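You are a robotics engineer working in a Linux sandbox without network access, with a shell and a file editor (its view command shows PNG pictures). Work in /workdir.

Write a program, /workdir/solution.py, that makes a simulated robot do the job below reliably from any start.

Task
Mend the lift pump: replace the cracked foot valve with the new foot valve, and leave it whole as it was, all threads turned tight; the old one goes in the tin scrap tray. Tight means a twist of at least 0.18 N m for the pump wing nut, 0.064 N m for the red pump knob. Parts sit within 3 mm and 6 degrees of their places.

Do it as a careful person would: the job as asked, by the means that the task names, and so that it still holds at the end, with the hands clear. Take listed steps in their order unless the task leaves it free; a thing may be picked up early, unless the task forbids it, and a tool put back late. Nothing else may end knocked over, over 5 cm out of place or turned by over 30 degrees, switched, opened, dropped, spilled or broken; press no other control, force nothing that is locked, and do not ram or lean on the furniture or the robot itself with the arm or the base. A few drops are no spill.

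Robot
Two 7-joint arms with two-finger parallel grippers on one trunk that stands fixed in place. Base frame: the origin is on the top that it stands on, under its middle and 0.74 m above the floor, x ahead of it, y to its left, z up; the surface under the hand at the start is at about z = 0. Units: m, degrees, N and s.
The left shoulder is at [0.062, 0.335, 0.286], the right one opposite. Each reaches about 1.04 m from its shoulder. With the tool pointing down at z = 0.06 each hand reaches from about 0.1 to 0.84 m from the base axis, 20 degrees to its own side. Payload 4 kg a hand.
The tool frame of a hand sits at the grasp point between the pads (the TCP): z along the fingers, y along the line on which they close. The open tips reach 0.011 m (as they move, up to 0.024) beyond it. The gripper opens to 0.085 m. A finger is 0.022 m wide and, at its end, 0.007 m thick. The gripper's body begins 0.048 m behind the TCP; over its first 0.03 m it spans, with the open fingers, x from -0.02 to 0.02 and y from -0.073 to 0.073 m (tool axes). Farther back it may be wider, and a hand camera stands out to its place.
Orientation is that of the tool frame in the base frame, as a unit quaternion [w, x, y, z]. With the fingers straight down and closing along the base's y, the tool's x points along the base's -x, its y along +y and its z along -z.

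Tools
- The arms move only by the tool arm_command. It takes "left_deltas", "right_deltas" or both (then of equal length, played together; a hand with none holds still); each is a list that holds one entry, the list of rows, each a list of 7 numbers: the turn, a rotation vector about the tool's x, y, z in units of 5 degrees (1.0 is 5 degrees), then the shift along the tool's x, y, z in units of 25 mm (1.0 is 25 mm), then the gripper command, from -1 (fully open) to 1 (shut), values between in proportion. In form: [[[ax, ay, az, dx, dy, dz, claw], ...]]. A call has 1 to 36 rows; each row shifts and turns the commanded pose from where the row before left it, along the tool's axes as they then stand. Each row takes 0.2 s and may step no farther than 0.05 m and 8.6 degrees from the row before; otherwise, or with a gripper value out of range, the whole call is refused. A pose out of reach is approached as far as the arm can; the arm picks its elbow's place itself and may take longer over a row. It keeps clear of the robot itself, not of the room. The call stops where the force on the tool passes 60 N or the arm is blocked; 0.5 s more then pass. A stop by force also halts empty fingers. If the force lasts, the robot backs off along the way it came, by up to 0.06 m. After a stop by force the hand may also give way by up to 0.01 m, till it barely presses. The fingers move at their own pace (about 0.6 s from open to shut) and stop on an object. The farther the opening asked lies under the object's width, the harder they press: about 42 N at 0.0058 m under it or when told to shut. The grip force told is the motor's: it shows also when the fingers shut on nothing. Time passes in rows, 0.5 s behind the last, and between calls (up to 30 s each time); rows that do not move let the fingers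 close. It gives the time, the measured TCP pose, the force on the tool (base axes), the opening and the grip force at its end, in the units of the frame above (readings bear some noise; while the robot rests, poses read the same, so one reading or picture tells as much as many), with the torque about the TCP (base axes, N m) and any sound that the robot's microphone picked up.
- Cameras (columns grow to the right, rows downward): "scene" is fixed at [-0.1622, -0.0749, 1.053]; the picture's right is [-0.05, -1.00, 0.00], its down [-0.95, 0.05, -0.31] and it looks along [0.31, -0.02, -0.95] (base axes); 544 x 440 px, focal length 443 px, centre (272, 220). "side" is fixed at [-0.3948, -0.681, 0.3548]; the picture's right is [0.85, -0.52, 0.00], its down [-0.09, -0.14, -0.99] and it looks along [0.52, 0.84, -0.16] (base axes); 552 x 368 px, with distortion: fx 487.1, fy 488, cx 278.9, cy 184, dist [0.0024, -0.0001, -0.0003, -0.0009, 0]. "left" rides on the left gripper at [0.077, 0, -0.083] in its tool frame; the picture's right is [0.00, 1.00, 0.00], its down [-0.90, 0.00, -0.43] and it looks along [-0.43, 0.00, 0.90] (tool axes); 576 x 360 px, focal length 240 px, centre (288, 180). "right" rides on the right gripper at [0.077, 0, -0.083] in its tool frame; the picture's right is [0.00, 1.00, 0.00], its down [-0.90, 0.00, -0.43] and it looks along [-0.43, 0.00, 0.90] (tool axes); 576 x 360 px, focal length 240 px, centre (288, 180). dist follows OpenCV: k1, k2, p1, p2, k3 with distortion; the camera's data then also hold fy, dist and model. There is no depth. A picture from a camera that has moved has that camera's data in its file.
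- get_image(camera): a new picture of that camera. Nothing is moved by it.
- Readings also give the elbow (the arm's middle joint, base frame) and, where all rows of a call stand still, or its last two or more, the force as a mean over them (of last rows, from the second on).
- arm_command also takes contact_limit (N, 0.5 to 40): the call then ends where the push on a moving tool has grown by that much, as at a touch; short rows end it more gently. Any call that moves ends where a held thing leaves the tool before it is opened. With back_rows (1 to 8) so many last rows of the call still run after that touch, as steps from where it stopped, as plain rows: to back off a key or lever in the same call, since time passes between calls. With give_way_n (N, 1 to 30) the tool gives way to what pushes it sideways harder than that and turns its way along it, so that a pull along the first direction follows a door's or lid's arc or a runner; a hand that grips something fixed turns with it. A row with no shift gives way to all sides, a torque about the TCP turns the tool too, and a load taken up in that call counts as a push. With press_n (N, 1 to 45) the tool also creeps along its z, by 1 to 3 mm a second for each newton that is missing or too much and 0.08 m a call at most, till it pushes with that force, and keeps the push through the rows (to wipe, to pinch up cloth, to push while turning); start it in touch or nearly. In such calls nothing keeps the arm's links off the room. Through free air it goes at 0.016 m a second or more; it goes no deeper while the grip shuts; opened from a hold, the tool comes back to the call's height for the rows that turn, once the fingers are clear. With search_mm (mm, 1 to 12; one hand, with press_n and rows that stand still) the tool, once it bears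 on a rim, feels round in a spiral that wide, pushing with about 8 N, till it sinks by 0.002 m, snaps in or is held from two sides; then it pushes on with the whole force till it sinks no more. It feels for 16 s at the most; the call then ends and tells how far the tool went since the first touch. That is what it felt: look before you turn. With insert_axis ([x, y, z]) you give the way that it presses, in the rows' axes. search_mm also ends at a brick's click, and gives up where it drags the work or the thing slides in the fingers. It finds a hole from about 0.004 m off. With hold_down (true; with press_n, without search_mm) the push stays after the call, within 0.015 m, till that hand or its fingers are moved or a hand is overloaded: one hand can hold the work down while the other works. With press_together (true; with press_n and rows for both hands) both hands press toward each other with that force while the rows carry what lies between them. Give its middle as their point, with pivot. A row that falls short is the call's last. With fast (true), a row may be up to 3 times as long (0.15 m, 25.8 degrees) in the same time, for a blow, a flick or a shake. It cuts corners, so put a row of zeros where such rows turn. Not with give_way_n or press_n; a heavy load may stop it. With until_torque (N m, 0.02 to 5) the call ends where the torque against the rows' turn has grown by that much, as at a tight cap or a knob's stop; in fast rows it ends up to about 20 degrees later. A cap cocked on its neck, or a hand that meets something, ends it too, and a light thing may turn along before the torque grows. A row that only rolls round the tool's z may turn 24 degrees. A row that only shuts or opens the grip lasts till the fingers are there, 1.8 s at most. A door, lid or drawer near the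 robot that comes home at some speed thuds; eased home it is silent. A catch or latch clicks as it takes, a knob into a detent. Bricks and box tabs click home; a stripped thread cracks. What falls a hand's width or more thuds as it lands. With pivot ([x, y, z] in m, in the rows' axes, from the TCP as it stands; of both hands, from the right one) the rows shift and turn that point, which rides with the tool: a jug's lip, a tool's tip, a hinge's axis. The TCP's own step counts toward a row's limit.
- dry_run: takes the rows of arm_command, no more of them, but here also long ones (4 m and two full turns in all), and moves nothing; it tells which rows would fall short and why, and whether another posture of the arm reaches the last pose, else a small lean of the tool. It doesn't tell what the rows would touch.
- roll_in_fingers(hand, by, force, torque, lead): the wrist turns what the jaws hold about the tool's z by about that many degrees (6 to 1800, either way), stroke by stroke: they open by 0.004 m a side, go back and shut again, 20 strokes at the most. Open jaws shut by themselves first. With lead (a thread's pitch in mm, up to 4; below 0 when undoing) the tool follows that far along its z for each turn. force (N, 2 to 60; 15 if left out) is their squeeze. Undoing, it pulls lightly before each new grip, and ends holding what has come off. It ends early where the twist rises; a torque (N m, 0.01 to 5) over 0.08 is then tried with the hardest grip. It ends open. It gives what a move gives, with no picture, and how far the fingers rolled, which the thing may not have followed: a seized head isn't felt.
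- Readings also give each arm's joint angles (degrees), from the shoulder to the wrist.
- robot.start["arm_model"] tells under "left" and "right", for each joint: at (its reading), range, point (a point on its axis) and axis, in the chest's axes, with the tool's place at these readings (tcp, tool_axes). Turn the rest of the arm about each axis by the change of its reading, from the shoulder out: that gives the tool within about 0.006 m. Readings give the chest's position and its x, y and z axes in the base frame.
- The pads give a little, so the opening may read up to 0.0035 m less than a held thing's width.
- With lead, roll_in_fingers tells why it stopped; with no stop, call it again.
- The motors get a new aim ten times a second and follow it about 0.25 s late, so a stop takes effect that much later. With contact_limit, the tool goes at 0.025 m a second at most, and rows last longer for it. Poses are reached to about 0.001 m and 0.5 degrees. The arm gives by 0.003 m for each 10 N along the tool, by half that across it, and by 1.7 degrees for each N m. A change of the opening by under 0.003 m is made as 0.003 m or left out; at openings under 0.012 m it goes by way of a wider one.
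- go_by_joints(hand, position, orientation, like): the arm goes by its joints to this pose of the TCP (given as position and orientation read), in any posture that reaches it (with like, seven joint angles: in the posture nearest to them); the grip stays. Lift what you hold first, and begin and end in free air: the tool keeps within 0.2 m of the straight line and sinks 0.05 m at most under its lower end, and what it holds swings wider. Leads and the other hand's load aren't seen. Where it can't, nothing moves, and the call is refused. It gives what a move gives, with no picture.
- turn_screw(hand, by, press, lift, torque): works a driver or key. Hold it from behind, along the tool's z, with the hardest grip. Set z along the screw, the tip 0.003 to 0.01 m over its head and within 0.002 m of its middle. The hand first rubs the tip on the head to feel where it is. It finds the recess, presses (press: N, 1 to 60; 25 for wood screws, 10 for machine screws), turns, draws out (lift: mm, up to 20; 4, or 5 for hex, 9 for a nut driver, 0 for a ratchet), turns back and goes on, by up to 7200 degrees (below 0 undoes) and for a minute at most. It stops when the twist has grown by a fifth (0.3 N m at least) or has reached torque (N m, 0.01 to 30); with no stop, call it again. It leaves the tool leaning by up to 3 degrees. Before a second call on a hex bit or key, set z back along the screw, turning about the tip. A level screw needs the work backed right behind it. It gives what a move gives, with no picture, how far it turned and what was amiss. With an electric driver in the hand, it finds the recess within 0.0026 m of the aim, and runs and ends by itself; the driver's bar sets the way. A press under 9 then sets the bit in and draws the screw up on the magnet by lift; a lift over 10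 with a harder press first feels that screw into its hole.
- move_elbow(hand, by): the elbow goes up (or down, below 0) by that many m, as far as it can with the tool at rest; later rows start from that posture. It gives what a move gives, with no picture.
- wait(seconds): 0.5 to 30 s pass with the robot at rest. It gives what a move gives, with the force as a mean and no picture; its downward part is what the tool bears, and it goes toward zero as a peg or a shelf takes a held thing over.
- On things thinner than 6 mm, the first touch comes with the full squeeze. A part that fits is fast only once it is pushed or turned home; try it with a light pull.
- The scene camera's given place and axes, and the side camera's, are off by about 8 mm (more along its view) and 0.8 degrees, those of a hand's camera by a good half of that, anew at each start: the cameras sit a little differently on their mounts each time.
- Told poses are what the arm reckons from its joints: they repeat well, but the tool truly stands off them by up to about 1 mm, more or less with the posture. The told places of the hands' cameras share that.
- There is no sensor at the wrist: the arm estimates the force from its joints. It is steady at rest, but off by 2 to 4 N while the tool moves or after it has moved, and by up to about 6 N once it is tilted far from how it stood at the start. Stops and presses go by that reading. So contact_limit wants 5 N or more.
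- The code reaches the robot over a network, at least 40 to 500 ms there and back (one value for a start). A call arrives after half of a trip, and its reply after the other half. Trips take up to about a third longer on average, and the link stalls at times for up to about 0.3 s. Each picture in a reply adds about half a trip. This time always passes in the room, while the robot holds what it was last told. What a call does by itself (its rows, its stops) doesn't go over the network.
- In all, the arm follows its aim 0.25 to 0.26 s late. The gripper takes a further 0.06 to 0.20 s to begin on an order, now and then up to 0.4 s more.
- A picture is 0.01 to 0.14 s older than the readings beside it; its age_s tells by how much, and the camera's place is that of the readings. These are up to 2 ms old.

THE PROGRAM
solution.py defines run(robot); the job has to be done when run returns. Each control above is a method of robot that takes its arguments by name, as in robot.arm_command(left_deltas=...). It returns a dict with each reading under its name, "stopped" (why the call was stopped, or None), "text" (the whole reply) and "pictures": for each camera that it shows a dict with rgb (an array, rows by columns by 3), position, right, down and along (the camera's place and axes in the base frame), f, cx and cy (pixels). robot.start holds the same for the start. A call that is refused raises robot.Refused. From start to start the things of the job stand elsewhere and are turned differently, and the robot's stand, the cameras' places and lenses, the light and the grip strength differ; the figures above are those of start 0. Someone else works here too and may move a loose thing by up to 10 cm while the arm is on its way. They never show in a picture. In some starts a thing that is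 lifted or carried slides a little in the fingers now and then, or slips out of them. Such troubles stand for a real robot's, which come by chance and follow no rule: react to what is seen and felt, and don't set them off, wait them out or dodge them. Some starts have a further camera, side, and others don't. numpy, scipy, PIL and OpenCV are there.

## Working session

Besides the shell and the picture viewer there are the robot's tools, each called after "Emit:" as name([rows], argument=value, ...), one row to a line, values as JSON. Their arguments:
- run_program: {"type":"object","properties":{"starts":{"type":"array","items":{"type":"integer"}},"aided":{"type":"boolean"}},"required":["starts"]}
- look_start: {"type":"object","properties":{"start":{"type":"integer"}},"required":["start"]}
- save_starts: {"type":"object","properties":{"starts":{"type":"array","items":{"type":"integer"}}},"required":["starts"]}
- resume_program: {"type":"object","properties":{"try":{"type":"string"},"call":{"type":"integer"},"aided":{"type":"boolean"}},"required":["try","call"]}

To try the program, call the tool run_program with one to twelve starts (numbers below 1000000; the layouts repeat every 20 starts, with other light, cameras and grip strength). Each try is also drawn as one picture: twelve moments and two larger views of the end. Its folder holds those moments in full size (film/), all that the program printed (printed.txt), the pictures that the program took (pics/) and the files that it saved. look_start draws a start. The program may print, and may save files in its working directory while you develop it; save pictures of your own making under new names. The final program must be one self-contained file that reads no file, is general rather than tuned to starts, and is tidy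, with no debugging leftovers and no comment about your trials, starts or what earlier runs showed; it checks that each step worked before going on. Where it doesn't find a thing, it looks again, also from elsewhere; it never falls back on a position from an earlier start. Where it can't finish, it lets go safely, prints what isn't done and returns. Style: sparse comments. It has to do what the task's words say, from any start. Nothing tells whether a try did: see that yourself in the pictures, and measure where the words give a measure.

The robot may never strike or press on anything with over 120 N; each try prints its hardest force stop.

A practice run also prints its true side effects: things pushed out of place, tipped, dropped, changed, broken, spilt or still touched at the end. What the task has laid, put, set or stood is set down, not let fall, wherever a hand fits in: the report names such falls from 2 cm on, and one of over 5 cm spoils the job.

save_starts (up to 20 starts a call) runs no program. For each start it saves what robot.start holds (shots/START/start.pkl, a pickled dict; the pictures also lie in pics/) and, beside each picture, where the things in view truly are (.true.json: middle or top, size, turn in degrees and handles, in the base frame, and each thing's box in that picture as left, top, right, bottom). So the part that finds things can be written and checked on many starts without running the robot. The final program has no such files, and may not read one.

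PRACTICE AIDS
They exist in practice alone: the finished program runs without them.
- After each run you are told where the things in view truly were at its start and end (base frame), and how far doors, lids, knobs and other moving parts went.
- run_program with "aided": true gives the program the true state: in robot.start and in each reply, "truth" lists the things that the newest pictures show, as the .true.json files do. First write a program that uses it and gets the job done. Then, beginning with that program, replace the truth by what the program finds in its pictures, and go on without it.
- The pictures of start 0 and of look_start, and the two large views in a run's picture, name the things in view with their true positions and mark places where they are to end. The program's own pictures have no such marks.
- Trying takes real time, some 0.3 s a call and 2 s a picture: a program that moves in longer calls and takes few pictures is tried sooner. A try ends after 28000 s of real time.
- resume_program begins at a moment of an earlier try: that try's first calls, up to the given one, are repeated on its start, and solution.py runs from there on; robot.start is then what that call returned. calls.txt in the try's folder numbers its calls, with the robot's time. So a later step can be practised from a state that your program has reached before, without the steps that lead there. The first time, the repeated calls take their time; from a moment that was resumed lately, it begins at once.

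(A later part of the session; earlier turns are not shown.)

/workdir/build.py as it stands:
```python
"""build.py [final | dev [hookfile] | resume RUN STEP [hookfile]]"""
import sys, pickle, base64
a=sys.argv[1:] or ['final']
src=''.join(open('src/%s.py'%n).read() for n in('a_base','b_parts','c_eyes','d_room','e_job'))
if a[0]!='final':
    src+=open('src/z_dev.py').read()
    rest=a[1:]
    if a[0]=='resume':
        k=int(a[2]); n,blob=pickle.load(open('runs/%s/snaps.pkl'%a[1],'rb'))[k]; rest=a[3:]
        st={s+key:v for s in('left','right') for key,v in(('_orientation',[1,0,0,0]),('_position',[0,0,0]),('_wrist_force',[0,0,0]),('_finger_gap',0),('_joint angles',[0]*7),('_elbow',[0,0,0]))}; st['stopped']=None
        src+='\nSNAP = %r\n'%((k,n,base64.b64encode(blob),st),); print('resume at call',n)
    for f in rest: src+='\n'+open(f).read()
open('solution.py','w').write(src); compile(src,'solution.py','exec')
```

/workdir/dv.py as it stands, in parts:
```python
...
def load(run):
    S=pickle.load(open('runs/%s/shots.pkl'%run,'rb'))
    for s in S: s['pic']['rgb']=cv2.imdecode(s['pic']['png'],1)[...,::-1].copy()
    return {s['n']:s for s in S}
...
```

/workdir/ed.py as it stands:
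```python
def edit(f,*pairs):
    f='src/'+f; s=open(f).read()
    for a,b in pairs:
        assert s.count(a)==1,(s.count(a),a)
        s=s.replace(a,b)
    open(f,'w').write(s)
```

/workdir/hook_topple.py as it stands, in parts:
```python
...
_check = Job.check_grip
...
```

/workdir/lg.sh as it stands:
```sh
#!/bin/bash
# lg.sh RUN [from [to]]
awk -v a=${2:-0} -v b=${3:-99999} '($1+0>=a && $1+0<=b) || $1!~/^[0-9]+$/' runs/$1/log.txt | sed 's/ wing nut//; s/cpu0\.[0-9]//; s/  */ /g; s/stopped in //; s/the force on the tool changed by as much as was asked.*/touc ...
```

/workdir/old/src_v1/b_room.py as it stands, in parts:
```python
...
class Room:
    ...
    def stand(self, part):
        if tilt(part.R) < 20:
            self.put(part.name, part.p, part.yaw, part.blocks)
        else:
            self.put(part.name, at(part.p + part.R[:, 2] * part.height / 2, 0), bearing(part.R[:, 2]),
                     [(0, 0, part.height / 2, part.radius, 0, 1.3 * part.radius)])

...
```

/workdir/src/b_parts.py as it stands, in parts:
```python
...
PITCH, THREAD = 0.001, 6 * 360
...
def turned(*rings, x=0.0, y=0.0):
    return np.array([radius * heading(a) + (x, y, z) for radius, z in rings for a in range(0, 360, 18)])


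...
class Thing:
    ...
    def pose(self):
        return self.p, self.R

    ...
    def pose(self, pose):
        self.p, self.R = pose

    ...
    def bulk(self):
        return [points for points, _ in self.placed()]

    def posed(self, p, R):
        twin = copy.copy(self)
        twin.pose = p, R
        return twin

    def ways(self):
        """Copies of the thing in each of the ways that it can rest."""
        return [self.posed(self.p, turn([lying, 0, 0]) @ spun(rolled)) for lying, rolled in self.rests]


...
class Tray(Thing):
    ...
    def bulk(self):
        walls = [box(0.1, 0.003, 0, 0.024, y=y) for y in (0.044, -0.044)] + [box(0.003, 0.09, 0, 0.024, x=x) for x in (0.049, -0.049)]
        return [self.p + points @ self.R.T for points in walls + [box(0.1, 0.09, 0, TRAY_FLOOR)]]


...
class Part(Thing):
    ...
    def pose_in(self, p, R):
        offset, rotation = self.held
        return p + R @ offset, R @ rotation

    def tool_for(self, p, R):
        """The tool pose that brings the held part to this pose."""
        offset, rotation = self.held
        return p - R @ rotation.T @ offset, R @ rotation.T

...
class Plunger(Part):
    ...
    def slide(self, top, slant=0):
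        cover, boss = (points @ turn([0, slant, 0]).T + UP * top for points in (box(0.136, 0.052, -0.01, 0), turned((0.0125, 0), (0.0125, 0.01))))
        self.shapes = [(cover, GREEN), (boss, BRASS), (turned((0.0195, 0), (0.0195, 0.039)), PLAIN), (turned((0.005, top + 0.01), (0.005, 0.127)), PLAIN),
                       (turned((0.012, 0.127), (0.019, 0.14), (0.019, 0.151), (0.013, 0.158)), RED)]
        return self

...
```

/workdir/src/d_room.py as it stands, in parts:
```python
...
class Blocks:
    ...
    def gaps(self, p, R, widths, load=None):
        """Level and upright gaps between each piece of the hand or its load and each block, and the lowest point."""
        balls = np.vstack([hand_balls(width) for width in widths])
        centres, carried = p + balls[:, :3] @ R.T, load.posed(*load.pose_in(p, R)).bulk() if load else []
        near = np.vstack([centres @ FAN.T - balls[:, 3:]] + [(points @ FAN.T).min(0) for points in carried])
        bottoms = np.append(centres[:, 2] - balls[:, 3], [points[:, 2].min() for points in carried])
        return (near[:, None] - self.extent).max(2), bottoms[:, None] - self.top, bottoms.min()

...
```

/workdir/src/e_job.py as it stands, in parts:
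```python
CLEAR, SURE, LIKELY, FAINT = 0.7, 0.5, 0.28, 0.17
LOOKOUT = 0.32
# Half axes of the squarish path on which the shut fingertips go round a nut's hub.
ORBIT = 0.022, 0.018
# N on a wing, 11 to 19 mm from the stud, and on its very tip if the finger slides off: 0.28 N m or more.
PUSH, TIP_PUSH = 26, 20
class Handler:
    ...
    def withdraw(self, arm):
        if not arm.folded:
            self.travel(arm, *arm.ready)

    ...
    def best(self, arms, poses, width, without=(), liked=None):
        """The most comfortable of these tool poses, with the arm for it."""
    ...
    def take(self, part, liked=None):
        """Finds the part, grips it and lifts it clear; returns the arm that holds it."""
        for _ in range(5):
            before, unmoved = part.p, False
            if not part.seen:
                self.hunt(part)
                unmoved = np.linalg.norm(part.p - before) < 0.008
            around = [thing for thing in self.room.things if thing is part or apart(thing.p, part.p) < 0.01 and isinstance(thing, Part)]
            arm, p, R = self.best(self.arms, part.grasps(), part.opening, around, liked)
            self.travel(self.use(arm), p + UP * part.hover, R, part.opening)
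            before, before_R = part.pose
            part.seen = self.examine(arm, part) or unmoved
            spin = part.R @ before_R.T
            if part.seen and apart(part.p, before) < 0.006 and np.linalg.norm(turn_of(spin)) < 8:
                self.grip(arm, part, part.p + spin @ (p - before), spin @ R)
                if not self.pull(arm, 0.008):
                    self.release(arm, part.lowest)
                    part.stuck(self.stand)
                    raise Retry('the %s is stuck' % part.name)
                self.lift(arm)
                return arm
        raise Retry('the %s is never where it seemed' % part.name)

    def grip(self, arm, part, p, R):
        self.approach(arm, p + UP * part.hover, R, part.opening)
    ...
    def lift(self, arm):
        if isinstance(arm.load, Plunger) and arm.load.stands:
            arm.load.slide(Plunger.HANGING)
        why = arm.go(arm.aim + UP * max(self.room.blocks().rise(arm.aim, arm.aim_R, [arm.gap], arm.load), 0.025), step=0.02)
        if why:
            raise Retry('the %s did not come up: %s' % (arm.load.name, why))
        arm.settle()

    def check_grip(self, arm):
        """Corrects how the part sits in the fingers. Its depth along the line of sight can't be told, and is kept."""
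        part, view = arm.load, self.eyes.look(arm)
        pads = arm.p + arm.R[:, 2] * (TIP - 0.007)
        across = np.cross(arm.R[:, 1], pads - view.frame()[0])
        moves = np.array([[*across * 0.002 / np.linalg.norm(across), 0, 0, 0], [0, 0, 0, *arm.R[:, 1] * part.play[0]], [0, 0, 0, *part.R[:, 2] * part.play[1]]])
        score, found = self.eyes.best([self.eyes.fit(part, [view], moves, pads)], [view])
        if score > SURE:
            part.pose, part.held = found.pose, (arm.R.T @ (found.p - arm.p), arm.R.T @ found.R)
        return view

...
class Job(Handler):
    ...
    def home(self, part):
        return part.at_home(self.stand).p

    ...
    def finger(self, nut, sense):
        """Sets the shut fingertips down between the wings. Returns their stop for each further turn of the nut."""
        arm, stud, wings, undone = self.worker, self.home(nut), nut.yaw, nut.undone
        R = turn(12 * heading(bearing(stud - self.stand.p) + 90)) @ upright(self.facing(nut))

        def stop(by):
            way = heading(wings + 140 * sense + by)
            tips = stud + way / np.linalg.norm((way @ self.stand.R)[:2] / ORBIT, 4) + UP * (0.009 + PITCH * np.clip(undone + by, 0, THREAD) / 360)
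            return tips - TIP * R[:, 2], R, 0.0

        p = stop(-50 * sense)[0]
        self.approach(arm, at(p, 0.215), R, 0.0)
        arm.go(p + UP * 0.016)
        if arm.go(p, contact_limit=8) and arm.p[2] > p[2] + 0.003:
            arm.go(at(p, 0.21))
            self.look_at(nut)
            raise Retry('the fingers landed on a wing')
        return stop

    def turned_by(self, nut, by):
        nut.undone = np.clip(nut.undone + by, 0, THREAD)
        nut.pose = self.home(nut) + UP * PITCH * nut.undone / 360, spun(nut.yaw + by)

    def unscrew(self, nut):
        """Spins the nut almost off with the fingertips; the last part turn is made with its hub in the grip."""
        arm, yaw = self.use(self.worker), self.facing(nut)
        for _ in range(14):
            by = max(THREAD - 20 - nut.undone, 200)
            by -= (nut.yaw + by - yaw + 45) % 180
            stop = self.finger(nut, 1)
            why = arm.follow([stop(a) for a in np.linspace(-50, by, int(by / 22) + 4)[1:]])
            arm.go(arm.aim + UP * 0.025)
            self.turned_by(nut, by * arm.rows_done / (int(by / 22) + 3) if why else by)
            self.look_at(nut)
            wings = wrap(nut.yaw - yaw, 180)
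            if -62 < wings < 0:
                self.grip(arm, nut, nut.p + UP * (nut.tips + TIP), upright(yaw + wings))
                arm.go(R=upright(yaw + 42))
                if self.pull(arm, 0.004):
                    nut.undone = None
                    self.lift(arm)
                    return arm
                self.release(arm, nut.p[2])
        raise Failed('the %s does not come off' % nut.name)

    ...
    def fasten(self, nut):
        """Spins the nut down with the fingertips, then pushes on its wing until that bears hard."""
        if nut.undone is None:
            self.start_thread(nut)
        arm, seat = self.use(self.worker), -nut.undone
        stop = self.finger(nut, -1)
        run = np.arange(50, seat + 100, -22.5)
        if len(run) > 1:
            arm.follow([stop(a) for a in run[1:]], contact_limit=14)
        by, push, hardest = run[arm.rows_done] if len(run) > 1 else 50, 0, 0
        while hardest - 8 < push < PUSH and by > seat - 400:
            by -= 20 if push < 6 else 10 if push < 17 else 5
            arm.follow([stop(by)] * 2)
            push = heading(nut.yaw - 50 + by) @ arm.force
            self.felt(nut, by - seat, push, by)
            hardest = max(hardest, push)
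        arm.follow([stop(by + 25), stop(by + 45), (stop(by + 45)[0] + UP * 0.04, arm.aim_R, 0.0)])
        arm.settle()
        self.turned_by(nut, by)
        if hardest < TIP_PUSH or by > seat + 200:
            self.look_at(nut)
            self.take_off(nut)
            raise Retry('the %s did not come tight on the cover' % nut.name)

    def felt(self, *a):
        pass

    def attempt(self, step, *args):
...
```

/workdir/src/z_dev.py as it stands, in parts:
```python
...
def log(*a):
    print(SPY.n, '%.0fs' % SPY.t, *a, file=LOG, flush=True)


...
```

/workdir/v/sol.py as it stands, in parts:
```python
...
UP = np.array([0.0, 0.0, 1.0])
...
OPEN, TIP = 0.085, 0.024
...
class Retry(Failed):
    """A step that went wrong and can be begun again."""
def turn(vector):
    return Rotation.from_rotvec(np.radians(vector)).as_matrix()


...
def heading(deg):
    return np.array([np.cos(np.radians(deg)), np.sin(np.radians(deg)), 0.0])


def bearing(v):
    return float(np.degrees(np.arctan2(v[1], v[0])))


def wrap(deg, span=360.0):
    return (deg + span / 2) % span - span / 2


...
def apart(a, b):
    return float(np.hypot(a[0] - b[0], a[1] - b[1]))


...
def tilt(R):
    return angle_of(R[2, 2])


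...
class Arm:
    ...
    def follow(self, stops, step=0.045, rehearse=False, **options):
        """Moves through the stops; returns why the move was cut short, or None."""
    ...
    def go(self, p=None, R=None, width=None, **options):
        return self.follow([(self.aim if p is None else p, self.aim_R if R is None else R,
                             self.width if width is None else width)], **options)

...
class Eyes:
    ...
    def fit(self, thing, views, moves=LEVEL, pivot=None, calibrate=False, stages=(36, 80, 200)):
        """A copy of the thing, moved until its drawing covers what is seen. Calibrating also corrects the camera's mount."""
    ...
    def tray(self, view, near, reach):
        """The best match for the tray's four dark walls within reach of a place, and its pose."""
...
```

```bash
cd /workdir; export OMP_NUM_THREADS=1 OPENBLAS_NUM_THREADS=1; cat > /tmp/e.py <<'EOF'
from ed import edit
edit('e_job.py',
('''# Half axes of the squarish path on which the shut fingertips go round a nut's hub.
ORBIT = 0.022, 0.018
''','''# The shut fingertips go round a nut at this radius, so many degrees behind the wing that they push.
ORBIT, BEHIND = 0.0235, 38
'''),
('''            way = heading(wings + 140 * sense + by)
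            tips = stud + way / np.linalg.norm((way @ self.stand.R)[:2] / ORBIT, 4) + UP * (0.009 + PITCH * np.clip(undone + by, 0, THREAD) / 360)
''','''            tips = stud + ORBIT * heading(wings + by - BEHIND * sense) + UP * (0.009 + PITCH * np.clip(undone + by, 0, THREAD) / 360)
'''),
('''        p = stop(-50 * sense)[0]
''','''        p = stop((BEHIND - 90) * sense)[0]
'''),
('''        arm, stud, wings, undone = self.worker, self.home(nut), nut.yaw, nut.undone
''','''        arm, stud, wings, undone = self.worker, self.home(nut), nut.yaw + 180, nut.undone
'''),
('''            why = arm.follow([stop(a) for a in np.linspace(-50, by, int(by / 22) + 4)[1:]])
            arm.go(arm.aim + UP * 0.025)
            self.turned_by(nut, by * arm.rows_done / (int(by / 22) + 3) if why else by)
''','''            run = np.linspace(BEHIND - 90, by, int(by / 22) + 4)[1:]
            arm.follow([stop(a) for a in run])
            self.turned_by(nut, max(run[arm.rows_done - 1], 0))
            arm.go(arm.aim + UP * 0.025)
'''),
('''        run = np.arange(50, seat + 100, -22.5)
        if len(run) > 1:
            arm.follow([stop(a) for a in run[1:]], contact_limit=14)
        by, push, hardest = run[arm.rows_done] if len(run) > 1 else 50, 0, 0
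        while hardest - 8 < push < PUSH and by > seat - 400:
            by -= 20 if push < 6 else 10 if push < 17 else 5
            arm.follow([stop(by)] * 2)
            push = heading(nut.yaw - 50 + by) @ arm.force
            self.felt(nut, by - seat, push, by)
            hardest = max(hardest, push)
        arm.follow([stop(by + 25), stop(by + 45), (stop(by + 45)[0] + UP * 0.04, arm.aim_R, 0.0)])
''','''        by, push, hardest, give = 90 - BEHIND, 0, 0, 0
        for _ in range(45):
            run = np.arange(by, seat + 100, -22.5)[1:]
            if len(run) and push < 6:
                arm.follow([stop(a) for a in run], contact_limit=14)
                by = run[arm.rows_done - 1]
            else:
                by -= 20 if push < 6 else 12 if push < 19 else 7
                p, R, width = stop(by)
                arm.follow([(p - give, R, width)] * 2)
            # What the arm gives is made up for square to the wing, so that the finger does not slide along it.
            by += wrap(bearing(arm.p + TIP * arm.R[:, 2] - self.home(nut)) - (nut.yaw + 180 + by + BEHIND))
            normal = heading(nut.yaw + by - 90)
            push, give = normal @ arm.force, normal * max(normal @ (arm.p - arm.aim), 0)
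            self.felt(nut, by - seat, push, by)
            hardest = max(hardest, push)
            if not (hardest - 10 < push < PUSH and by > seat - 400):
                break
        arm.follow([stop(by + 20), stop(by + 45), (stop(by + 45)[0] + UP * 0.04, arm.aim_R, 0.0)])
'''),
('''                self.lift(arm)
                return arm
        raise Retry('the %s is never''','''                self.lift(arm)
                if part.tall and not part.stands:
                    self.check_grip(arm)
                return arm
        raise Retry('the %s is never'''),
('''        if score > SURE:
            part.pose, part.held = found.pose, (arm.R.T @ (found.p - arm.p), arm.R.T @ found.R)
''','''        if score < CLEAR and part.tall:
            swung = self.eyes.best([part.swung(pads, arm.R[:, 1] * by) for by in range(-96, 97, 8)], [view])[1]
            score, found = self.eyes.best([found, self.eyes.fit(swung, [view], moves, pads)], [view])
        if score > SURE:
            part.pose, part.shapes, part.held = found.pose, found.shapes, (arm.R.T @ (found.p - arm.p), arm.R.T @ found.R)
'''))
edit('b_parts.py',
('''    def tool_for(self, p, R):
''','''    def bulk_in(self, p, R):
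        """Its bulk in a tool at this pose. A tall part that is held aslant may swing down."""
        twin = self.posed(*self.pose_in(p, R))
        return twin.bulk() + [p + TIP * R[:, 2] + turned((0.04, 0), (0.04, -self.waist))] * (self.tall and tilt(twin.R) > 20)

    def swung(self, pivot, by):
        return self.posed(pivot + turn(by) @ (self.p - pivot), turn(by) @ self.R)

    def tool_for(self, p, R):
'''),
('''    def ways(self):
        lying = [self.posed(self.p, turn([90, 0, 0])).slide(top) for top in np.linspace(self.HANGING, 0.117, 7)]
        return [self.posed(self.p, np.eye(3)).slide(self.HANGING)] + lying
''','''    def swung(self, pivot, by):
        twin = super().swung(pivot, by)
        return twin.slide(self.HANGING) if tilt(twin.R) < 75 else twin

    def ways(self):
        """It stands, leans on an end of the cover, or lies with the cover anywhere on the rod."""
        lying = [self.posed(self.p, turn([90, 0, 0])).slide(top) for top in np.linspace(self.HANGING, 0.117, 7)]
        return [self.posed(self.p, turn([0, lean, 0])).slide(self.HANGING) for lean in (0, 43)] + lying
'''))
edit('d_room.py',
('''load.posed(*load.pose_in(p, R)).bulk() if load else []''','''load.bulk_in(p, R) if load else []'''))
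EOF
PYTHONPATH=/workdir python3 /tmp/e.py; python3 - <<'EOF'
import re
s=open('/workdir/mock.py').read()
print([l for l in s.splitlines() if 'h.undone<12' in l])
EOF
python3 mock.py "range(4)"
```

```text
["                        if gap<34 and h.undone<12: a['F']=S.heading(S.bearing(tip-h.p)+90)*(12-h.undone)*.7"]
0 OK t407 p35 c214 g10 11s   
1 OK t412 p35 c214 g10 11s   
2 OK t411 p35 c214 g10 11s   
3 OK t423 p38 c227 g11 12s   
```

```bash
cd /workdir; cat > hook_tight.py <<'EOF'
SHOOT = True
_run = Job.run
def _r(self):
    _run(self)
    for nut in self.nuts:
        log('REPUSH')
        self.attempt(self.fasten, nut)
    for nut in self.nuts:
        self.attempt(self.take_off, nut)
    for nut in self.nuts[::-1]:
        self.attempt(self.fasten, nut)
    self.withdraw(self.active)
Job.run = _r
EOF
python3 build.py resume 032_start19 9 hook_tight.py
```

```text
resume at call 181
```

Emit:
resume_program(try="032_start19", call=181, aided=true)

```text
start 19: the program ran to its end; ended at 776 s after 288 calls; force stops 0; side effects: none; picture: runs/033_start19/film.png
truly, at the start (base frame, m): new foot valve middle [0.37, -0.152, 0.011], turned -3.0 degrees; pump barrel middle [0.24, 0.105, 0.075], turned -90.0 degrees; pump plunger middle [0.26, 0.105, 0.119], turned -90.0 degrees; pump cover middle [0.26, 0.105, 0.142], turned -90.0 degrees; pump wing nut middle [0.26, 0.161, 0.153], turned -90.0 degrees; pump wing nut middle [0.26, 0.049, 0.153], turned -90.0 degrees; red pump knob middle [0.26, 0.105, 0.195], turned -90.0 degrees; tin scrap tray top [0.353, 0.287, 0.004], turned -62.0 degrees; tin scrap tray middle [0.353, 0.287, 0.012], turned -62.0 degrees; leaflet middle [0.615, 0.088, 0.133], turned -89.0 degrees
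truly, at the end (base frame, m): new foot valve middle [0.261, 0.105, 0.041], turned 27.0 degrees; pump barrel middle [0.241, 0.105, 0.075], turned -91.0 degrees; pump plunger middle [0.26, 0.105, 0.119], turned -90.0 degrees; white rod guide middle [0.26, 0.105, 0.123], turned -90.0 degrees; pump cover middle [0.26, 0.105, 0.142], turned -90.0 degrees; pump wing nut middle [0.26, 0.161, 0.153], turned -91.0 degrees; pump wing nut middle [0.26, 0.049, 0.153], turned -89.0 degrees; red pump knob middle [0.26, 0.105, 0.195], turned -90.0 degrees; cracked foot valve middle [0.357, 0.289, 0.015], turned -105.0 degrees; tin scrap tray top [0.353, 0.287, 0.004], turned -62.0 degrees
The pump is mended.
```

```bash
cd /workdir; W=120 ./lg.sh 033_start19 | grep "felt\|== step\|REPUSH\|RAISED\|stop" | awk '!/felt/ || $6+0>4.5' | sed 's/Tz.*tips/tips/' | head -110
```

```text
181 0s == step 9 fasten first
194 320s stop: row 1 (right): touch
215 374s felt 7 push 7.5 F[ 7.2 -4.3 4.6] tips [ -8. -22.3 8.3] true 29 bel 32
217 376s felt 4 push 13.1 F[10.6 -9. 7.3] tips [ -8.8 -21.4 8.5] true 25 bel 30
219 377s felt 3 push 17.6 F[ 13.4 -12.8 6.9] tips [ -9.2 -20.5 8.3] true 22 bel 28
221 378s felt 1 push 20.0 F[ 14.3 -15.2 8.1] tips [ -9.5 -20.1 8.2] true 19 bel 27
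223 379s felt 0 push 22.7 F[ 15.3 -17.8 10.7] tips [ -9.7 -19.6 8.2] true 17 bel 26
225 381s felt -0 push 22.5 F[ 14.8 -17.9 8.7] tips [ -9.7 -19.3 8.4] true 17 bel 25
227 382s felt -4 push 23.5 F[ 18.1 -18.2 8. ] tips [-11.5 -19.3 7.6] true 15 bel 21
229 384s felt -7 push 23.8 F[ 18.1 -19.1 7.6] tips [-12.4 -18.8 7.2] true 10 bel 19
231 385s felt -18 push 19.1 F[ 11.4 -17.7 5.8] tips [-17.4 -17.9 7.1] true 10 bel 8
233 386s felt -20 push 22.3 F[ 12.9 -21.2 4.7] tips [-18.5 -17.6 6.6] true 9 bel 5
235 388s felt -21 push 25.9 F[ 14.3 -25. 6.1] tips [-18.8 -17.1 6.7] true 7 bel 4
237 389s felt -22 push 29.5 F[ 15.8 -28.7 7.5] tips [-19. -16.6 6.7] true 5 bel 3
238 390s == step 10 fasten second
251 407s stop: row 1 (right): touch
274 462s felt -13 push 8.2 F[ 5.2 -7.6 3.9] tips [-17.1 -17.1 8.4] true 9 bel 7
276 463s felt -14 push 13.1 F[ 8. -12.3 4.9] tips [-17.3 -16.5 8.7] true 6 bel 6
278 464s felt -16 push 17.0 F[ 9.1 -16.5 4.9] tips [-17.7 -15.5 8.7] true 2 bel 3
280 466s felt -18 push 21.6 F[ 10.7 -21.2 5.1] tips [-17.7 -14.9 8.4] true 1 bel 2
282 467s felt -20 push 23.0 F[ 13.4 -23.2 5.4] tips [-18.4 -14.1 8.1] true -1 bel -1
284 468s felt -20 push 25.1 F[ 14.8 -25.2 6.1] tips [-18.1 -14. 8.5] true -2 bel -0
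286 470s felt -21 push 27.3 F[ 15.4 -27.7 6.4] tips [-18.2 -13.6 8.5] true -4 bel -1
287 472s == step 11 <lambda>
289 478s REPUSH
289 478s == step 12 fasten first
298 487s felt 1 push 7.1 F[ 2.6 -6.9 2.4] tips [-17.8 -16.3 8.2] true 5 bel 4
300 489s felt 1 push 13.6 F[ 3.9 -13.3 4.5] tips [-17.8 -16.3 8.2] true 5 bel 5
302 490s felt 2 push 19.9 F[ 5.8 -19.5 6.2] tips [-17.7 -16.3 8.2] true 4 bel 5
304 491s felt -0 push 23.4 F[ 7.4 -23. 5.5] tips [-17.9 -15.5 7.9] true 2 bel 3
306 493s felt -0 push 26.2 F[ 7.8 -25.8 6.4] tips [-17.9 -15.4 7.9] true 2 bel 3
307 494s REPUSH
307 494s == step 13 fasten second
318 504s felt -3 push 13.8 F[ 8.2 -14.4 3.7] tips [-20.1 -13.5 9.2] true -4 bel -4
320 505s felt -3 push 18.8 F[ 7.5 -19.4 4.3] tips [-20.1 -13.5 9.2] true -4 bel -4
322 506s felt -4 push 23.8 F[ 10. -24.8 5.8] tips [-20.6 -13.2 9.1] true -5 bel -5
324 508s felt -5 push 27.0 F[ 8.8 -28. 6.4] tips [-20.6 -12.8 9.1] true -7 bel -6
325 509s == step 14 take_off first
346 558s stop: row 1 (right): touch
349 560s == step 15 take_off second
370 609s stop: row 1 (right): touch
373 612s == step 16 fasten second
386 628s stop: row 1 (right): touch
409 683s felt -12 push 8.6 F[ 3.5 -8. 2.5] tips [-16.3 -19.3 9.1] true 15 bel 12
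411 684s felt -16 push 13.2 F[ 6.1 -12.5 3.7] tips [-17.6 -17.9 8.9] true 10 bel 8
413 686s felt -19 push 17.7 F[ 8.9 -17. 4.3] tips [-17.9 -16.5 9.1] true 6 bel 5
415 687s felt -24 push 21.1 F[ 11.9 -21.2 4.2] tips [-19. -14.8 8.4] true 1 bel -0
417 688s felt -24 push 23.8 F[ 13.2 -23.9 5.1] tips [-19. -14.7 8.4] true -0 bel -0
419 690s felt -25 push 27.3 F[ 13.9 -27.6 5.1] tips [-19. -14.3 8.5] true -1 bel -1
420 691s == step 17 fasten first
433 709s stop: row 1 (right): touch
456 764s felt -9 push 10.5 F[ 5.3 -9.5 3.5] tips [-15.1 -18.8 8.1] true 13 bel 13
458 765s felt -11 push 14.3 F[ 6.4 -13.3 4.5] tips [-15.3 -17.6 7.9] true 9 bel 11
460 766s felt -13 push 18.2 F[ 8.1 -17.1 5.5] tips [-15.7 -16.7 8.2] true 5 bel 9
462 768s felt -16 push 22.4 F[ 8.3 -21.6 5.9] tips [-15.9 -15.6 8. ] true 2 bel 6
464 769s felt -17 push 24.7 F[ 13.1 -23.6 7.3] tips [-16.2 -15.3 7.7] true 2 bel 5
466 770s felt -17 push 26.5 F[ 13.6 -25.4 7.9] tips [-16.2 -15.3 7.7] true 1 bel 5
```

```bash
cd /workdir; python3 - <<'EOF'
s=open('hook_topple.py').read()
head,rest=s.split('\n_check',1)
exec(head)
kinds={1:'barrel',2:'plunger',5:'plunger x',8:'plunger',11:'barrel',12:'plunger x'}
PLAN=[(p,kinds.get(k)) for k,(p,_) in enumerate(PLAN)]
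open('hook_topple.py','w').write('PLAN = %r\n'%PLAN+'''_check = Job.check_grip
def _cg(self, arm):
    part = arm.load
    name = min(PLAN, key=lambda x: apart(x[0], self.tray.p))[1] or 'none'
    if part.name == name.split()[0] and not getattr(self, 'done', False):
        self.done = True
        R0 = arm.aim_R
        arm.go(R=arm.aim_R @ turn([22, 0, 0] if name.endswith(' x') else [0, 36 if name == 'barrel' else 25, 0]))
        arm.load, part.held, part.seen = None, None, False
        arm.go(width=OPEN)
        arm.go(arm.aim + UP * 0.1)
        arm.go(R=R0)
        log('TOPPLED', name)
        raise Retry('test drop')
    return _check(self, arm)
Job.check_grip = _cg
''')
EOF
python3 build.py dev hook_topple.py; cp -r src old/src_034
```

```text
(no output)
```

Emit:
run_program(starts=[1,2,5,8,11,12,16,3], aided=true)

```text
start 1: the program ran to its end; ended at 613 s after 337 calls; force stops 0; side effects: none; picture: runs/034_start1/film.png
truly, at the start (base frame, m): new foot valve middle [0.295, -0.184, 0.011], turned 110.0 degrees; pump barrel middle [0.19, 0.055, 0.075], turned -90.0 degrees; pump plunger middle [0.21, 0.055, 0.119], turned -90.0 degrees; white rod guide middle [0.21, 0.055, 0.123], turned -90.0 degrees; pump cover middle [0.21, 0.055, 0.142], turned -90.0 degrees; pump wing nut middle [0.21, 0.111, 0.153], turned -90.0 degrees; pump wing nut middle [0.21, -0.001, 0.153], turned -90.0 degrees; red pump knob middle [0.21, 0.055, 0.195], turned -90.0 degrees; tin scrap tray top [0.182, 0.245, 0.004], turned -101.0 degrees; leaflet middle [0.532, 0.06, 0.133], turned -105.0 degrees; tin scrap tray middle [0.182, 0.245, 0.012], turned -101.0 degrees
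truly, at the end (base frame, m): new foot valve middle [0.211, 0.055, 0.041], turned 127.0 degrees; pump barrel middle [0.192, 0.05, 0.075], turned 102.0 degrees; pump plunger middle [0.211, 0.055, 0.119], turned -88.0 degrees; white rod guide middle [0.211, 0.055, 0.123], turned -90.0 degrees; pump cover middle [0.211, 0.055, 0.142], turned -90.0 degrees; pump wing nut middle [0.21, 0.111, 0.153], turned -90.0 degrees; pump wing nut middle [0.21, -0.001, 0.153], turned -89.0 degrees; red pump knob middle [0.211, 0.055, 0.195], turned -88.0 degrees; cracked foot valve middle [0.186, 0.251, 0.015], turned 150.0 degrees; tin scrap tray top [0.182, 0.245, 0.004], turned -101.0 degrees
Trying again: test drop
The pump is mended.

start 2: the program ran to its end; ended at 604 s after 361 calls; force stops 0; side effects: none; picture: runs/034_start2/film.png
truly, at the start (base frame, m): new foot valve middle [0.287, -0.381, 0.011], turned 31.0 degrees; pump barrel middle [0.19, 0.005, 0.075], turned -90.0 degrees; pump plunger middle [0.21, 0.005, 0.119], turned -90.0 degrees; white rod guide middle [0.21, 0.005, 0.123], turned -90.0 degrees; pump cover middle [0.21, 0.005, 0.142], turned -90.0 degrees; pump wing nut middle [0.21, 0.061, 0.153], turned -90.0 degrees; pump wing nut middle [0.21, -0.051, 0.153], turned -90.0 degrees; red pump knob middle [0.21, 0.005, 0.195], turned -90.0 degrees; tin scrap tray top [0.115, 0.208, 0.004], turned -97.0 degrees; leaflet middle [0.529, -0.124, 0.133], turned -94.0 degrees
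truly, at the end (base frame, m): new foot valve middle [0.21, 0.006, 0.041], turned 124.0 degrees; pump barrel middle [0.191, 0.004, 0.075], turned -91.0 degrees; pump plunger middle [0.211, 0.004, 0.119], turned -91.0 degrees; white rod guide middle [0.211, 0.004, 0.123], turned -90.0 degrees; pump cover middle [0.211, 0.005, 0.142], turned -90.0 degrees; pump wing nut middle [0.21, 0.061, 0.153], turned -95.0 degrees; pump wing nut middle [0.21, -0.051, 0.153], turned -87.0 degrees; red pump knob middle [0.211, 0.004, 0.195], turned -91.0 degrees; cracked foot valve middle [0.116, 0.208, 0.015], turned 120.0 degrees; tin scrap tray top [0.115, 0.208, 0.004], turned -97.0 degrees; leaflet middle [0.529, -0.124, 0.133], turned -94.0 degrees
Trying again: the plunger slipped out
Trying again: test drop
The pump is mended.

start 5: the program ran to its end; ended at 662 s after 343 calls; force stops 0; side effects: none; picture: runs/034_start5/film.png
truly, at the start (base frame, m): new foot valve middle [0.063, -0.11, 0.011], turned -47.0 degrees; pump barrel middle [0.19, 0.005, 0.075], turned -90.0 degrees; pump plunger middle [0.21, 0.005, 0.119], turned -90.0 degrees; white rod guide middle [0.21, 0.005, 0.123], turned -90.0 degrees; pump cover middle [0.21, 0.005, 0.142], turned -90.0 degrees; pump wing nut middle [0.21, 0.061, 0.153], turned -90.0 degrees; pump wing nut middle [0.21, -0.051, 0.153], turned -90.0 degrees; red pump knob middle [0.21, 0.005, 0.195], turned -90.0 degrees; tin scrap tray top [0.16, 0.197, 0.004], turned -58.0 degrees; leaflet middle [0.505, 0.006, 0.133], turned -97.0 degrees; tin scrap tray middle [0.16, 0.197, 0.012], turned -58.0 degrees
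truly, at the end (base frame, m): new foot valve middle [0.21, 0.005, 0.041], turned -49.0 degrees; pump barrel middle [0.19, 0.005, 0.075], turned -90.0 degrees; pump plunger middle [0.21, 0.006, 0.119], turned -89.0 degrees; white rod guide middle [0.21, 0.005, 0.123], turned -90.0 degrees; pump cover middle [0.21, 0.005, 0.142], turned -90.0 degrees; pump wing nut middle [0.21, 0.061, 0.153], turned -99.0 degrees; pump wing nut middle [0.21, -0.051, 0.153], turned -89.0 degrees; red pump knob middle [0.21, 0.006, 0.195], turned -89.0 degrees; cracked foot valve middle [0.164, 0.198, 0.015], turned -165.0 degrees; tin scrap tray top [0.16, 0.197, 0.004], turned -58.0 degrees
Trying again: test drop
The pump is mended.

start 8: the program ran to its end; ended at 577 s after 308 calls; force stops 0; side effects: none; picture: runs/034_start8/film.png
truly, at the start (base frame, m): new foot valve middle [0.23, -0.228, 0.011], turned -1.0 degrees; pump barrel middle [0.24, 0.155, 0.075], turned -90.0 degrees; pump plunger middle [0.26, 0.155, 0.119], turned -90.0 degrees; white rod guide middle [0.26, 0.155, 0.123], turned -90.0 degrees; pump cover middle [0.26, 0.155, 0.142], turned -90.0 degrees; pump wing nut middle [0.26, 0.211, 0.153], turned -90.0 degrees; pump wing nut middle [0.26, 0.099, 0.153], turned -90.0 degrees; red pump knob middle [0.26, 0.155, 0.195], turned -90.0 degrees; tin scrap tray top [0.271, 0.398, 0.004], turned -69.0 degrees; leaflet middle [0.561, 0.188, 0.133], turned -84.0 degrees; tin scrap tray middle [0.271, 0.398, 0.012], turned -69.0 degrees
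truly, at the end (base frame, m): pump barrel middle [0.24, 0.154, 0.075], turned -92.0 degrees; pump plunger middle [0.26, 0.153, 0.119], turned -92.0 degrees; white rod guide middle [0.26, 0.154, 0.123], turned -89.0 degrees; pump cover middle [0.26, 0.154, 0.142], turned -89.0 degrees; pump wing nut middle [0.26, 0.211, 0.153], turned -91.0 degrees; pump wing nut middle [0.26, 0.099, 0.153], turned -101.0 degrees; red pump knob middle [0.261, 0.154, 0.195], turned -92.0 degrees; cracked foot valve middle [0.279, 0.399, 0.015], turned -135.0 degrees; tin scrap tray top [0.271, 0.398, 0.004], turned -69.0 degrees
Trying again: test drop
The pump is mended.

start 11: the program ran to its end; ended at 513 s after 308 calls; force stops 0; side effects: none; picture: runs/034_start11/film.png
truly, at the start (base frame, m): new foot valve middle [0.166, -0.283, 0.011], turned 30.0 degrees; pump barrel middle [0.19, 0.005, 0.075], turned -90.0 degrees; pump plunger middle [0.21, 0.005, 0.119], turned -90.0 degrees; white rod guide middle [0.21, 0.005, 0.123], turned -90.0 degrees; pump cover middle [0.21, 0.005, 0.142], turned -90.0 degrees; pump wing nut middle [0.21, 0.061, 0.153], turned -90.0 degrees; pump wing nut middle [0.21, -0.051, 0.153], turned -90.0 degrees; red pump knob middle [0.21, 0.005, 0.195], turned -90.0 degrees; tin scrap tray top [0.259, 0.219, 0.004], turned -95.0 degrees; leaflet middle [0.5, -0.019, 0.133], turned -102.0 degrees; tin scrap tray middle [0.259, 0.219, 0.012], turned -95.0 degrees
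truly, at the end (base frame, m): new foot valve middle [0.209, 0.004, 0.041], turned 104.0 degrees; pump barrel middle [0.191, 0.004, 0.075], turned -91.0 degrees; pump plunger middle [0.211, 0.004, 0.119], turned -90.0 degrees; white rod guide middle [0.211, 0.004, 0.123], turned -90.0 degrees; pump cover middle [0.211, 0.005, 0.142], turned -90.0 degrees; pump wing nut middle [0.21, 0.061, 0.153], turned -90.0 degrees; pump wing nut middle [0.21, -0.051, 0.153], turned -86.0 degrees; red pump knob middle [0.211, 0.004, 0.195], turned -90.0 degrees; cracked foot valve middle [0.267, 0.225, 0.015], turned -90.0 degrees; tin scrap tray top [0.259, 0.219, 0.004], turned -95.0 degrees
Trying again: test drop
The pump is mended.

start 12: the program ran to its end; ended at 481 s after 303 calls; force stops 0; side effects: none; picture: runs/034_start12/film.png
truly, at the start (base frame, m): new foot valve middle [0.275, -0.266, 0.011], turned -162.0 degrees; pump barrel middle [0.19, 0.005, 0.075], turned -90.0 degrees; pump plunger middle [0.21, 0.005, 0.119], turned -90.0 degrees; white rod guide middle [0.21, 0.005, 0.123], turned -90.0 degrees; pump cover middle [0.21, 0.005, 0.142], turned -90.0 degrees; pump wing nut middle [0.21, 0.061, 0.153], turned -90.0 degrees; pump wing nut middle [0.21, -0.051, 0.153], turned -90.0 degrees; red pump knob middle [0.21, 0.005, 0.195], turned -90.0 degrees; tin scrap tray top [0.164, 0.176, 0.004], turned -77.0 degrees; leaflet middle [0.572, -0.074, 0.133], turned -96.0 degrees
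truly, at the end (base frame, m): new foot valve middle [0.21, 0.005, 0.041], turned -120.0 degrees; pump barrel middle [0.191, 0.006, 0.075], turned -92.0 degrees; pump plunger middle [0.21, 0.006, 0.119], turned -90.0 degrees; white rod guide middle [0.21, 0.005, 0.123], turned -90.0 degrees; pump cover middle [0.21, 0.006, 0.142], turned -90.0 degrees; pump wing nut middle [0.21, 0.061, 0.153], turned -63.0 degrees; pump wing nut middle [0.21, -0.051, 0.153], turned -82.0 degrees; red pump knob middle [0.21, 0.006, 0.195], turned -90.0 degrees; cracked foot valve middle [0.172, 0.183, 0.015], turned -165.0 degrees; tin scrap tray top [0.164, 0.176, 0.004], turned -77.0 degrees; leaflet middle [0.572, -0.074, 0.133], turned -96.0 degrees
Trying again: test drop
The pump is mended.

start 16: the program ran to its end; ended at 562 s after 296 calls; force stops 0; side effects: none; picture: runs/034_start16/film.png
truly, at the start (base frame, m): new foot valve middle [0.156, -0.254, 0.011], turned 106.0 degrees; pump barrel middle [0.24, 0.105, 0.075], turned -90.0 degrees; pump plunger middle [0.26, 0.105, 0.119], turned -90.0 degrees; white rod guide middle [0.26, 0.105, 0.123], turned -90.0 degrees; pump cover middle [0.26, 0.105, 0.142], turned -90.0 degrees; pump wing nut middle [0.26, 0.161, 0.153], turned -90.0 degrees; pump wing nut middle [0.26, 0.049, 0.153], turned -90.0 degrees; red pump knob middle [0.26, 0.105, 0.195], turned -90.0 degrees; tin scrap tray top [0.325, 0.286, 0.004], turned -80.0 degrees; leaflet middle [0.574, 0.063, 0.133], turned -97.0 degrees; tin scrap tray middle [0.325, 0.286, 0.012], turned -80.0 degrees
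truly, at the end (base frame, m): new foot valve middle [0.261, 0.104, 0.041], turned 151.0 degrees; pump barrel middle [0.24, 0.105, 0.075], turned -91.0 degrees; pump plunger middle [0.26, 0.105, 0.119], turned -90.0 degrees; white rod guide middle [0.26, 0.105, 0.123], turned -90.0 degrees; pump cover middle [0.26, 0.105, 0.142], turned -90.0 degrees; pump wing nut middle [0.26, 0.161, 0.153], turned -93.0 degrees; pump wing nut middle [0.26, 0.049, 0.153], turned -86.0 degrees; red pump knob middle [0.26, 0.105, 0.195], turned -90.0 degrees; cracked foot valve middle [0.327, 0.288, 0.015], turned -91.0 degrees; tin scrap tray top [0.325, 0.286, 0.004], turned -80.0 degrees
The pump is mended.

start 3: the program ran to its end; ended at 538 s after 291 calls; force stops 0; side effects: none; picture: runs/034_start3/film.png
truly, at the start (base frame, m): new foot valve middle [0.241, 0.221, 0.011], turned 2.0 degrees; pump barrel middle [0.455, 0.11, 0.075], turned -180.0 degrees; pump plunger middle [0.455, 0.09, 0.119], turned -180.0 degrees; white rod guide middle [0.455, 0.09, 0.123], turned -180.0 degrees; pump cover middle [0.455, 0.09, 0.142], turned -180.0 degrees; pump wing nut middle [0.511, 0.09, 0.153], turned -180.0 degrees; pump wing nut middle [0.399, 0.09, 0.153], turned -180.0 degrees; red pump knob middle [0.455, 0.09, 0.195], turned -180.0 degrees; tin scrap tray top [0.675, 0.173, 0.004], turned -170.0 degrees; leaflet middle [0.525, -0.305, 0.133], turned -174.0 degrees
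truly, at the end (base frame, m): new foot valve middle [0.455, 0.089, 0.041], turned -28.0 degrees; pump barrel middle [0.454, 0.109, 0.075], turned -179.0 degrees; pump plunger middle [0.455, 0.09, 0.119], turned -180.0 degrees; pump cover middle [0.456, 0.09, 0.142], turned -180.0 degrees; pump wing nut middle [0.511, 0.09, 0.153], turned 177.0 degrees; pump wing nut middle [0.399, 0.09, 0.153], turned -177.0 degrees; red pump knob middle [0.455, 0.09, 0.195], turned -180.0 degrees; cracked foot valve middle [0.677, 0.173, 0.015], turned 180.0 degrees; tin scrap tray top [0.675, 0.173, 0.004], turned -170.0 degrees
Trying again: the new valve slipped out
The pump is mended.
```

```bash
cd /workdir; W=150 ./lg.sh 034_start1 | grep -v "felt" | sed -n '/TOPPLED/,/step 8/p' | grep -i "barrel\|step\|stop\|sound" | head -80
```

```text
98 194s TOPPLED barrel
104 202s match 0.94 of 7 barrel
104 202s match 0.00 of 1 barrel
113 214s match 0.16 of 7 barrel
113 214s match 0.16 of 2 barrel
113 214s match 0.22 of 1 barrel
113 214s study 0.0 barrel [ 427.8 -224.3 44.6] y-170 t33 ERR [-47.5 -73. 67.3] dy42.1 (true y148 t88) | r g85.1 F[0 2 2] cpu1.1
116 219s match -1.99 of 1 barrel
119 224s match 0.93 of 7 barrel
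119 224s match -1.98 of 1 barrel
129 239s match 0.16 of 7 barrel
129 239s match 0.16 of 2 barrel
129 239s match 0.22 of 1 barrel
129 239s study 0.0 barrel [ 427.8 -224.3 44.6] y-170 t33 ERR [-47.5 -73. 67.3] dy42.1 (true y148 t88) | r g85.1 F[-2 2 2] cpu1.4
132 245s match -1.97 of 1 barrel
135 250s match 0.00 of 1 barrel
138 256s match -1.98 of 1 barrel
141 263s match 0.57 of 7 barrel
141 263s match 0.00 of 1 barrel
150 276s match 0.92 of 7 barrel
150 276s match 0.92 of 7 barrel
150 276s match 0.92 of 3 barrel
150 276s match 0.93 of 1 barrel
150 276s study 1.0 barrel [ 441.1 -198.2 23.8] y-35 t86 ERR [ 16.5 -14.1 25.2] dy-3.4 (true y148 t88) | r g85.1 F[-2 1 1] cpu2.3
150 276s hunt barrel [ 441.1 -198.2 23.8] y-35 t86 ERR [ 16.5 -14.1 25.2] dy-3.4 (true y148 t88) | r g85.1 F[-2 1 1] cpu6.2
153 282s match 0.90 of 1 barrel
153 282s examine 1.0 barrel [ 439.9 -198.7 23.8] y-35 t86 ERR [ 15.1 -14.4 25.2] dy-2.9 (true y148 t88) | r g75.2 F[0 0 1] 
156 288s grip barrel [ 439.9 -198.7 23.8] y-35 t86 ERR [ 15.1 -14.4 25.2] dy-2.9 (true y148 t88) | r g49.5 F[-2 1 3] 
157 289s pull 1.0 barrel [ 439.8 -199.3 31.8] y-35 t87 ERR [ 15. -14.8 32.8] dy-3.4 (true y148 t88) | r g49.5 F[-2 2 -5] 
159 292s match -0.05 of 1 barrel
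159 292s match 0.10 of 25 barrel
159 292s match 0.13 of 2 barrel
159 292s check_grip barrel [ 439.5 -198.3 276.3] y-35 t86 ERR [35.7 14. 50.8] dy66.9 (true y78 t162) | r g48.8 F[-1 1 -3] 
162 296s match 0.69 of 1 barrel
162 296s match 0.70 of 25 barrel
162 296s match 0.69 of 2 barrel
162 296s check_grip barrel [ 397. -271.3 51.8] y16 t100 ERR [11.3 30.9 18.4] dy64.5 (true y131 t180) | r g48.8 F[ 0 -1 13] 
164 299s stop: row 1 (right): touch
164 299s lower 0.0231 barrel [ 390.7 -259.9 47. ] y19 t86 ERR [ 6.6 38.7 24.2] dy67.5 (true y131 t180) | r g48.8 F[-2 1 -2] 
166 302s release barrel [ 390.7 -259.9 0. ] y19 t0 ERR [ 22.9 -22.3 0. ] dy67.5 (true y131 t180) | r g75.6 F[0 0 1] 
169 304s MOVED? pump barrel [0.374, -0.256, 0.045] 131.0 180 [0.365, -0.236, 0.045] 131.0 180
169 304s match 0.79 of 7 barrel
169 304s match -1.06 of 1 barrel
178 317s match 0.73 of 7 barrel
178 317s match 0.58 of 7 barrel
178 317s match 0.73 of 3 barrel
178 317s match 0.74 of 1 barrel
178 317s study 1.0 barrel [ 381.2 -224. -0. ] y-48 t0 ERR [ 1.6 -1. -0. ] dy0.8 (true y131 t180) | r g85.1 F[0 1 1] cpu2.3
178 317s hunt barrel [ 381.2 -224. -0. ] y-48 t0 ERR [ 1.6 -1. -0. ] dy0.8 (true y131 t180) | r g85.1 F[0 1 1] cpu2.7
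178 317s == step 5 scrap
191 343s stop: row 1 (right): touch
193 345s == step 6 seat new valve
206 365s stop: row 1 (right): touch
209 367s == step 7 seat barrel
213 374s match 0.86 of 1 barrel
213 374s examine 1.0 barrel [ 380.1 -223.2 -0. ] y-57 t0 ERR [-1.3 2.3 -0. ] dy-8.4 (true y131 t180) | r g75.6 F[0 1 1] 
216 376s match 0.86 of 1 barrel
216 376s examine 1.0 barrel [ 380.1 -223.3 -0. ] y-59 t0 ERR [-1.6 2.8 -0. ] dy-10.5 (true y131 t180) | r g75.6 F[-1 0 0] 
219 382s grip barrel [ 380.1 -223.3 -0. ] y-59 t0 ERR [-1.6 2.8 -0. ] dy-10.5 (true y131 t180) | r g48.8 F[-2 0 2] 
220 383s pull 1.0 barrel [ 379.9 -222.9 7.3] y-59 t0 ERR [-1.8 3.2 7.4] dy-10.3 (true y131 t180) | r g48.8 F[-2 1 -4] 
224 388s match 0.84 of 1 barrel
224 388s check_grip barrel [211.1 54.6 72. ] y-93 t1 ERR [ 0.2 5.6 -1.2] dy-13.0 (true y100 t180) | r g48.8 F[ 0 0 -3] 
226 392s stop: row 1 (right): touch
226 392s lower -0.0009 barrel [211.5 56. 29.1] y-90 t0 ERR [ 0.9 5.1 -44. ] dy-10.1 (true y100 t180) | r g48.8 F[-2 2 -1] 
226 392s insert 1.0 barrel [211.5 56. 29.1] y-90 t0 ERR [ 0.9 5.1 -44. ] dy-10.1 (true y100 t180) | r g48.8 F[-2 2 -1] 
228 394s release barrel [211.5 56. 30. ] y-90 t0 ERR [ 1. 5. -43.] dy-10.1 (true y100 t180) | r g75.6 F[-1 2 0] 
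229 394s match 0.76 of 1 barrel
229 394s examine 1.0 barrel [211.8 55.5 30. ] y-88 t0 ERR [0.3 4.7 0. ] dy-9.8 (true y102 t180) | r g75.6 F[-1 2 0] 
229 394s == step 8 close
```

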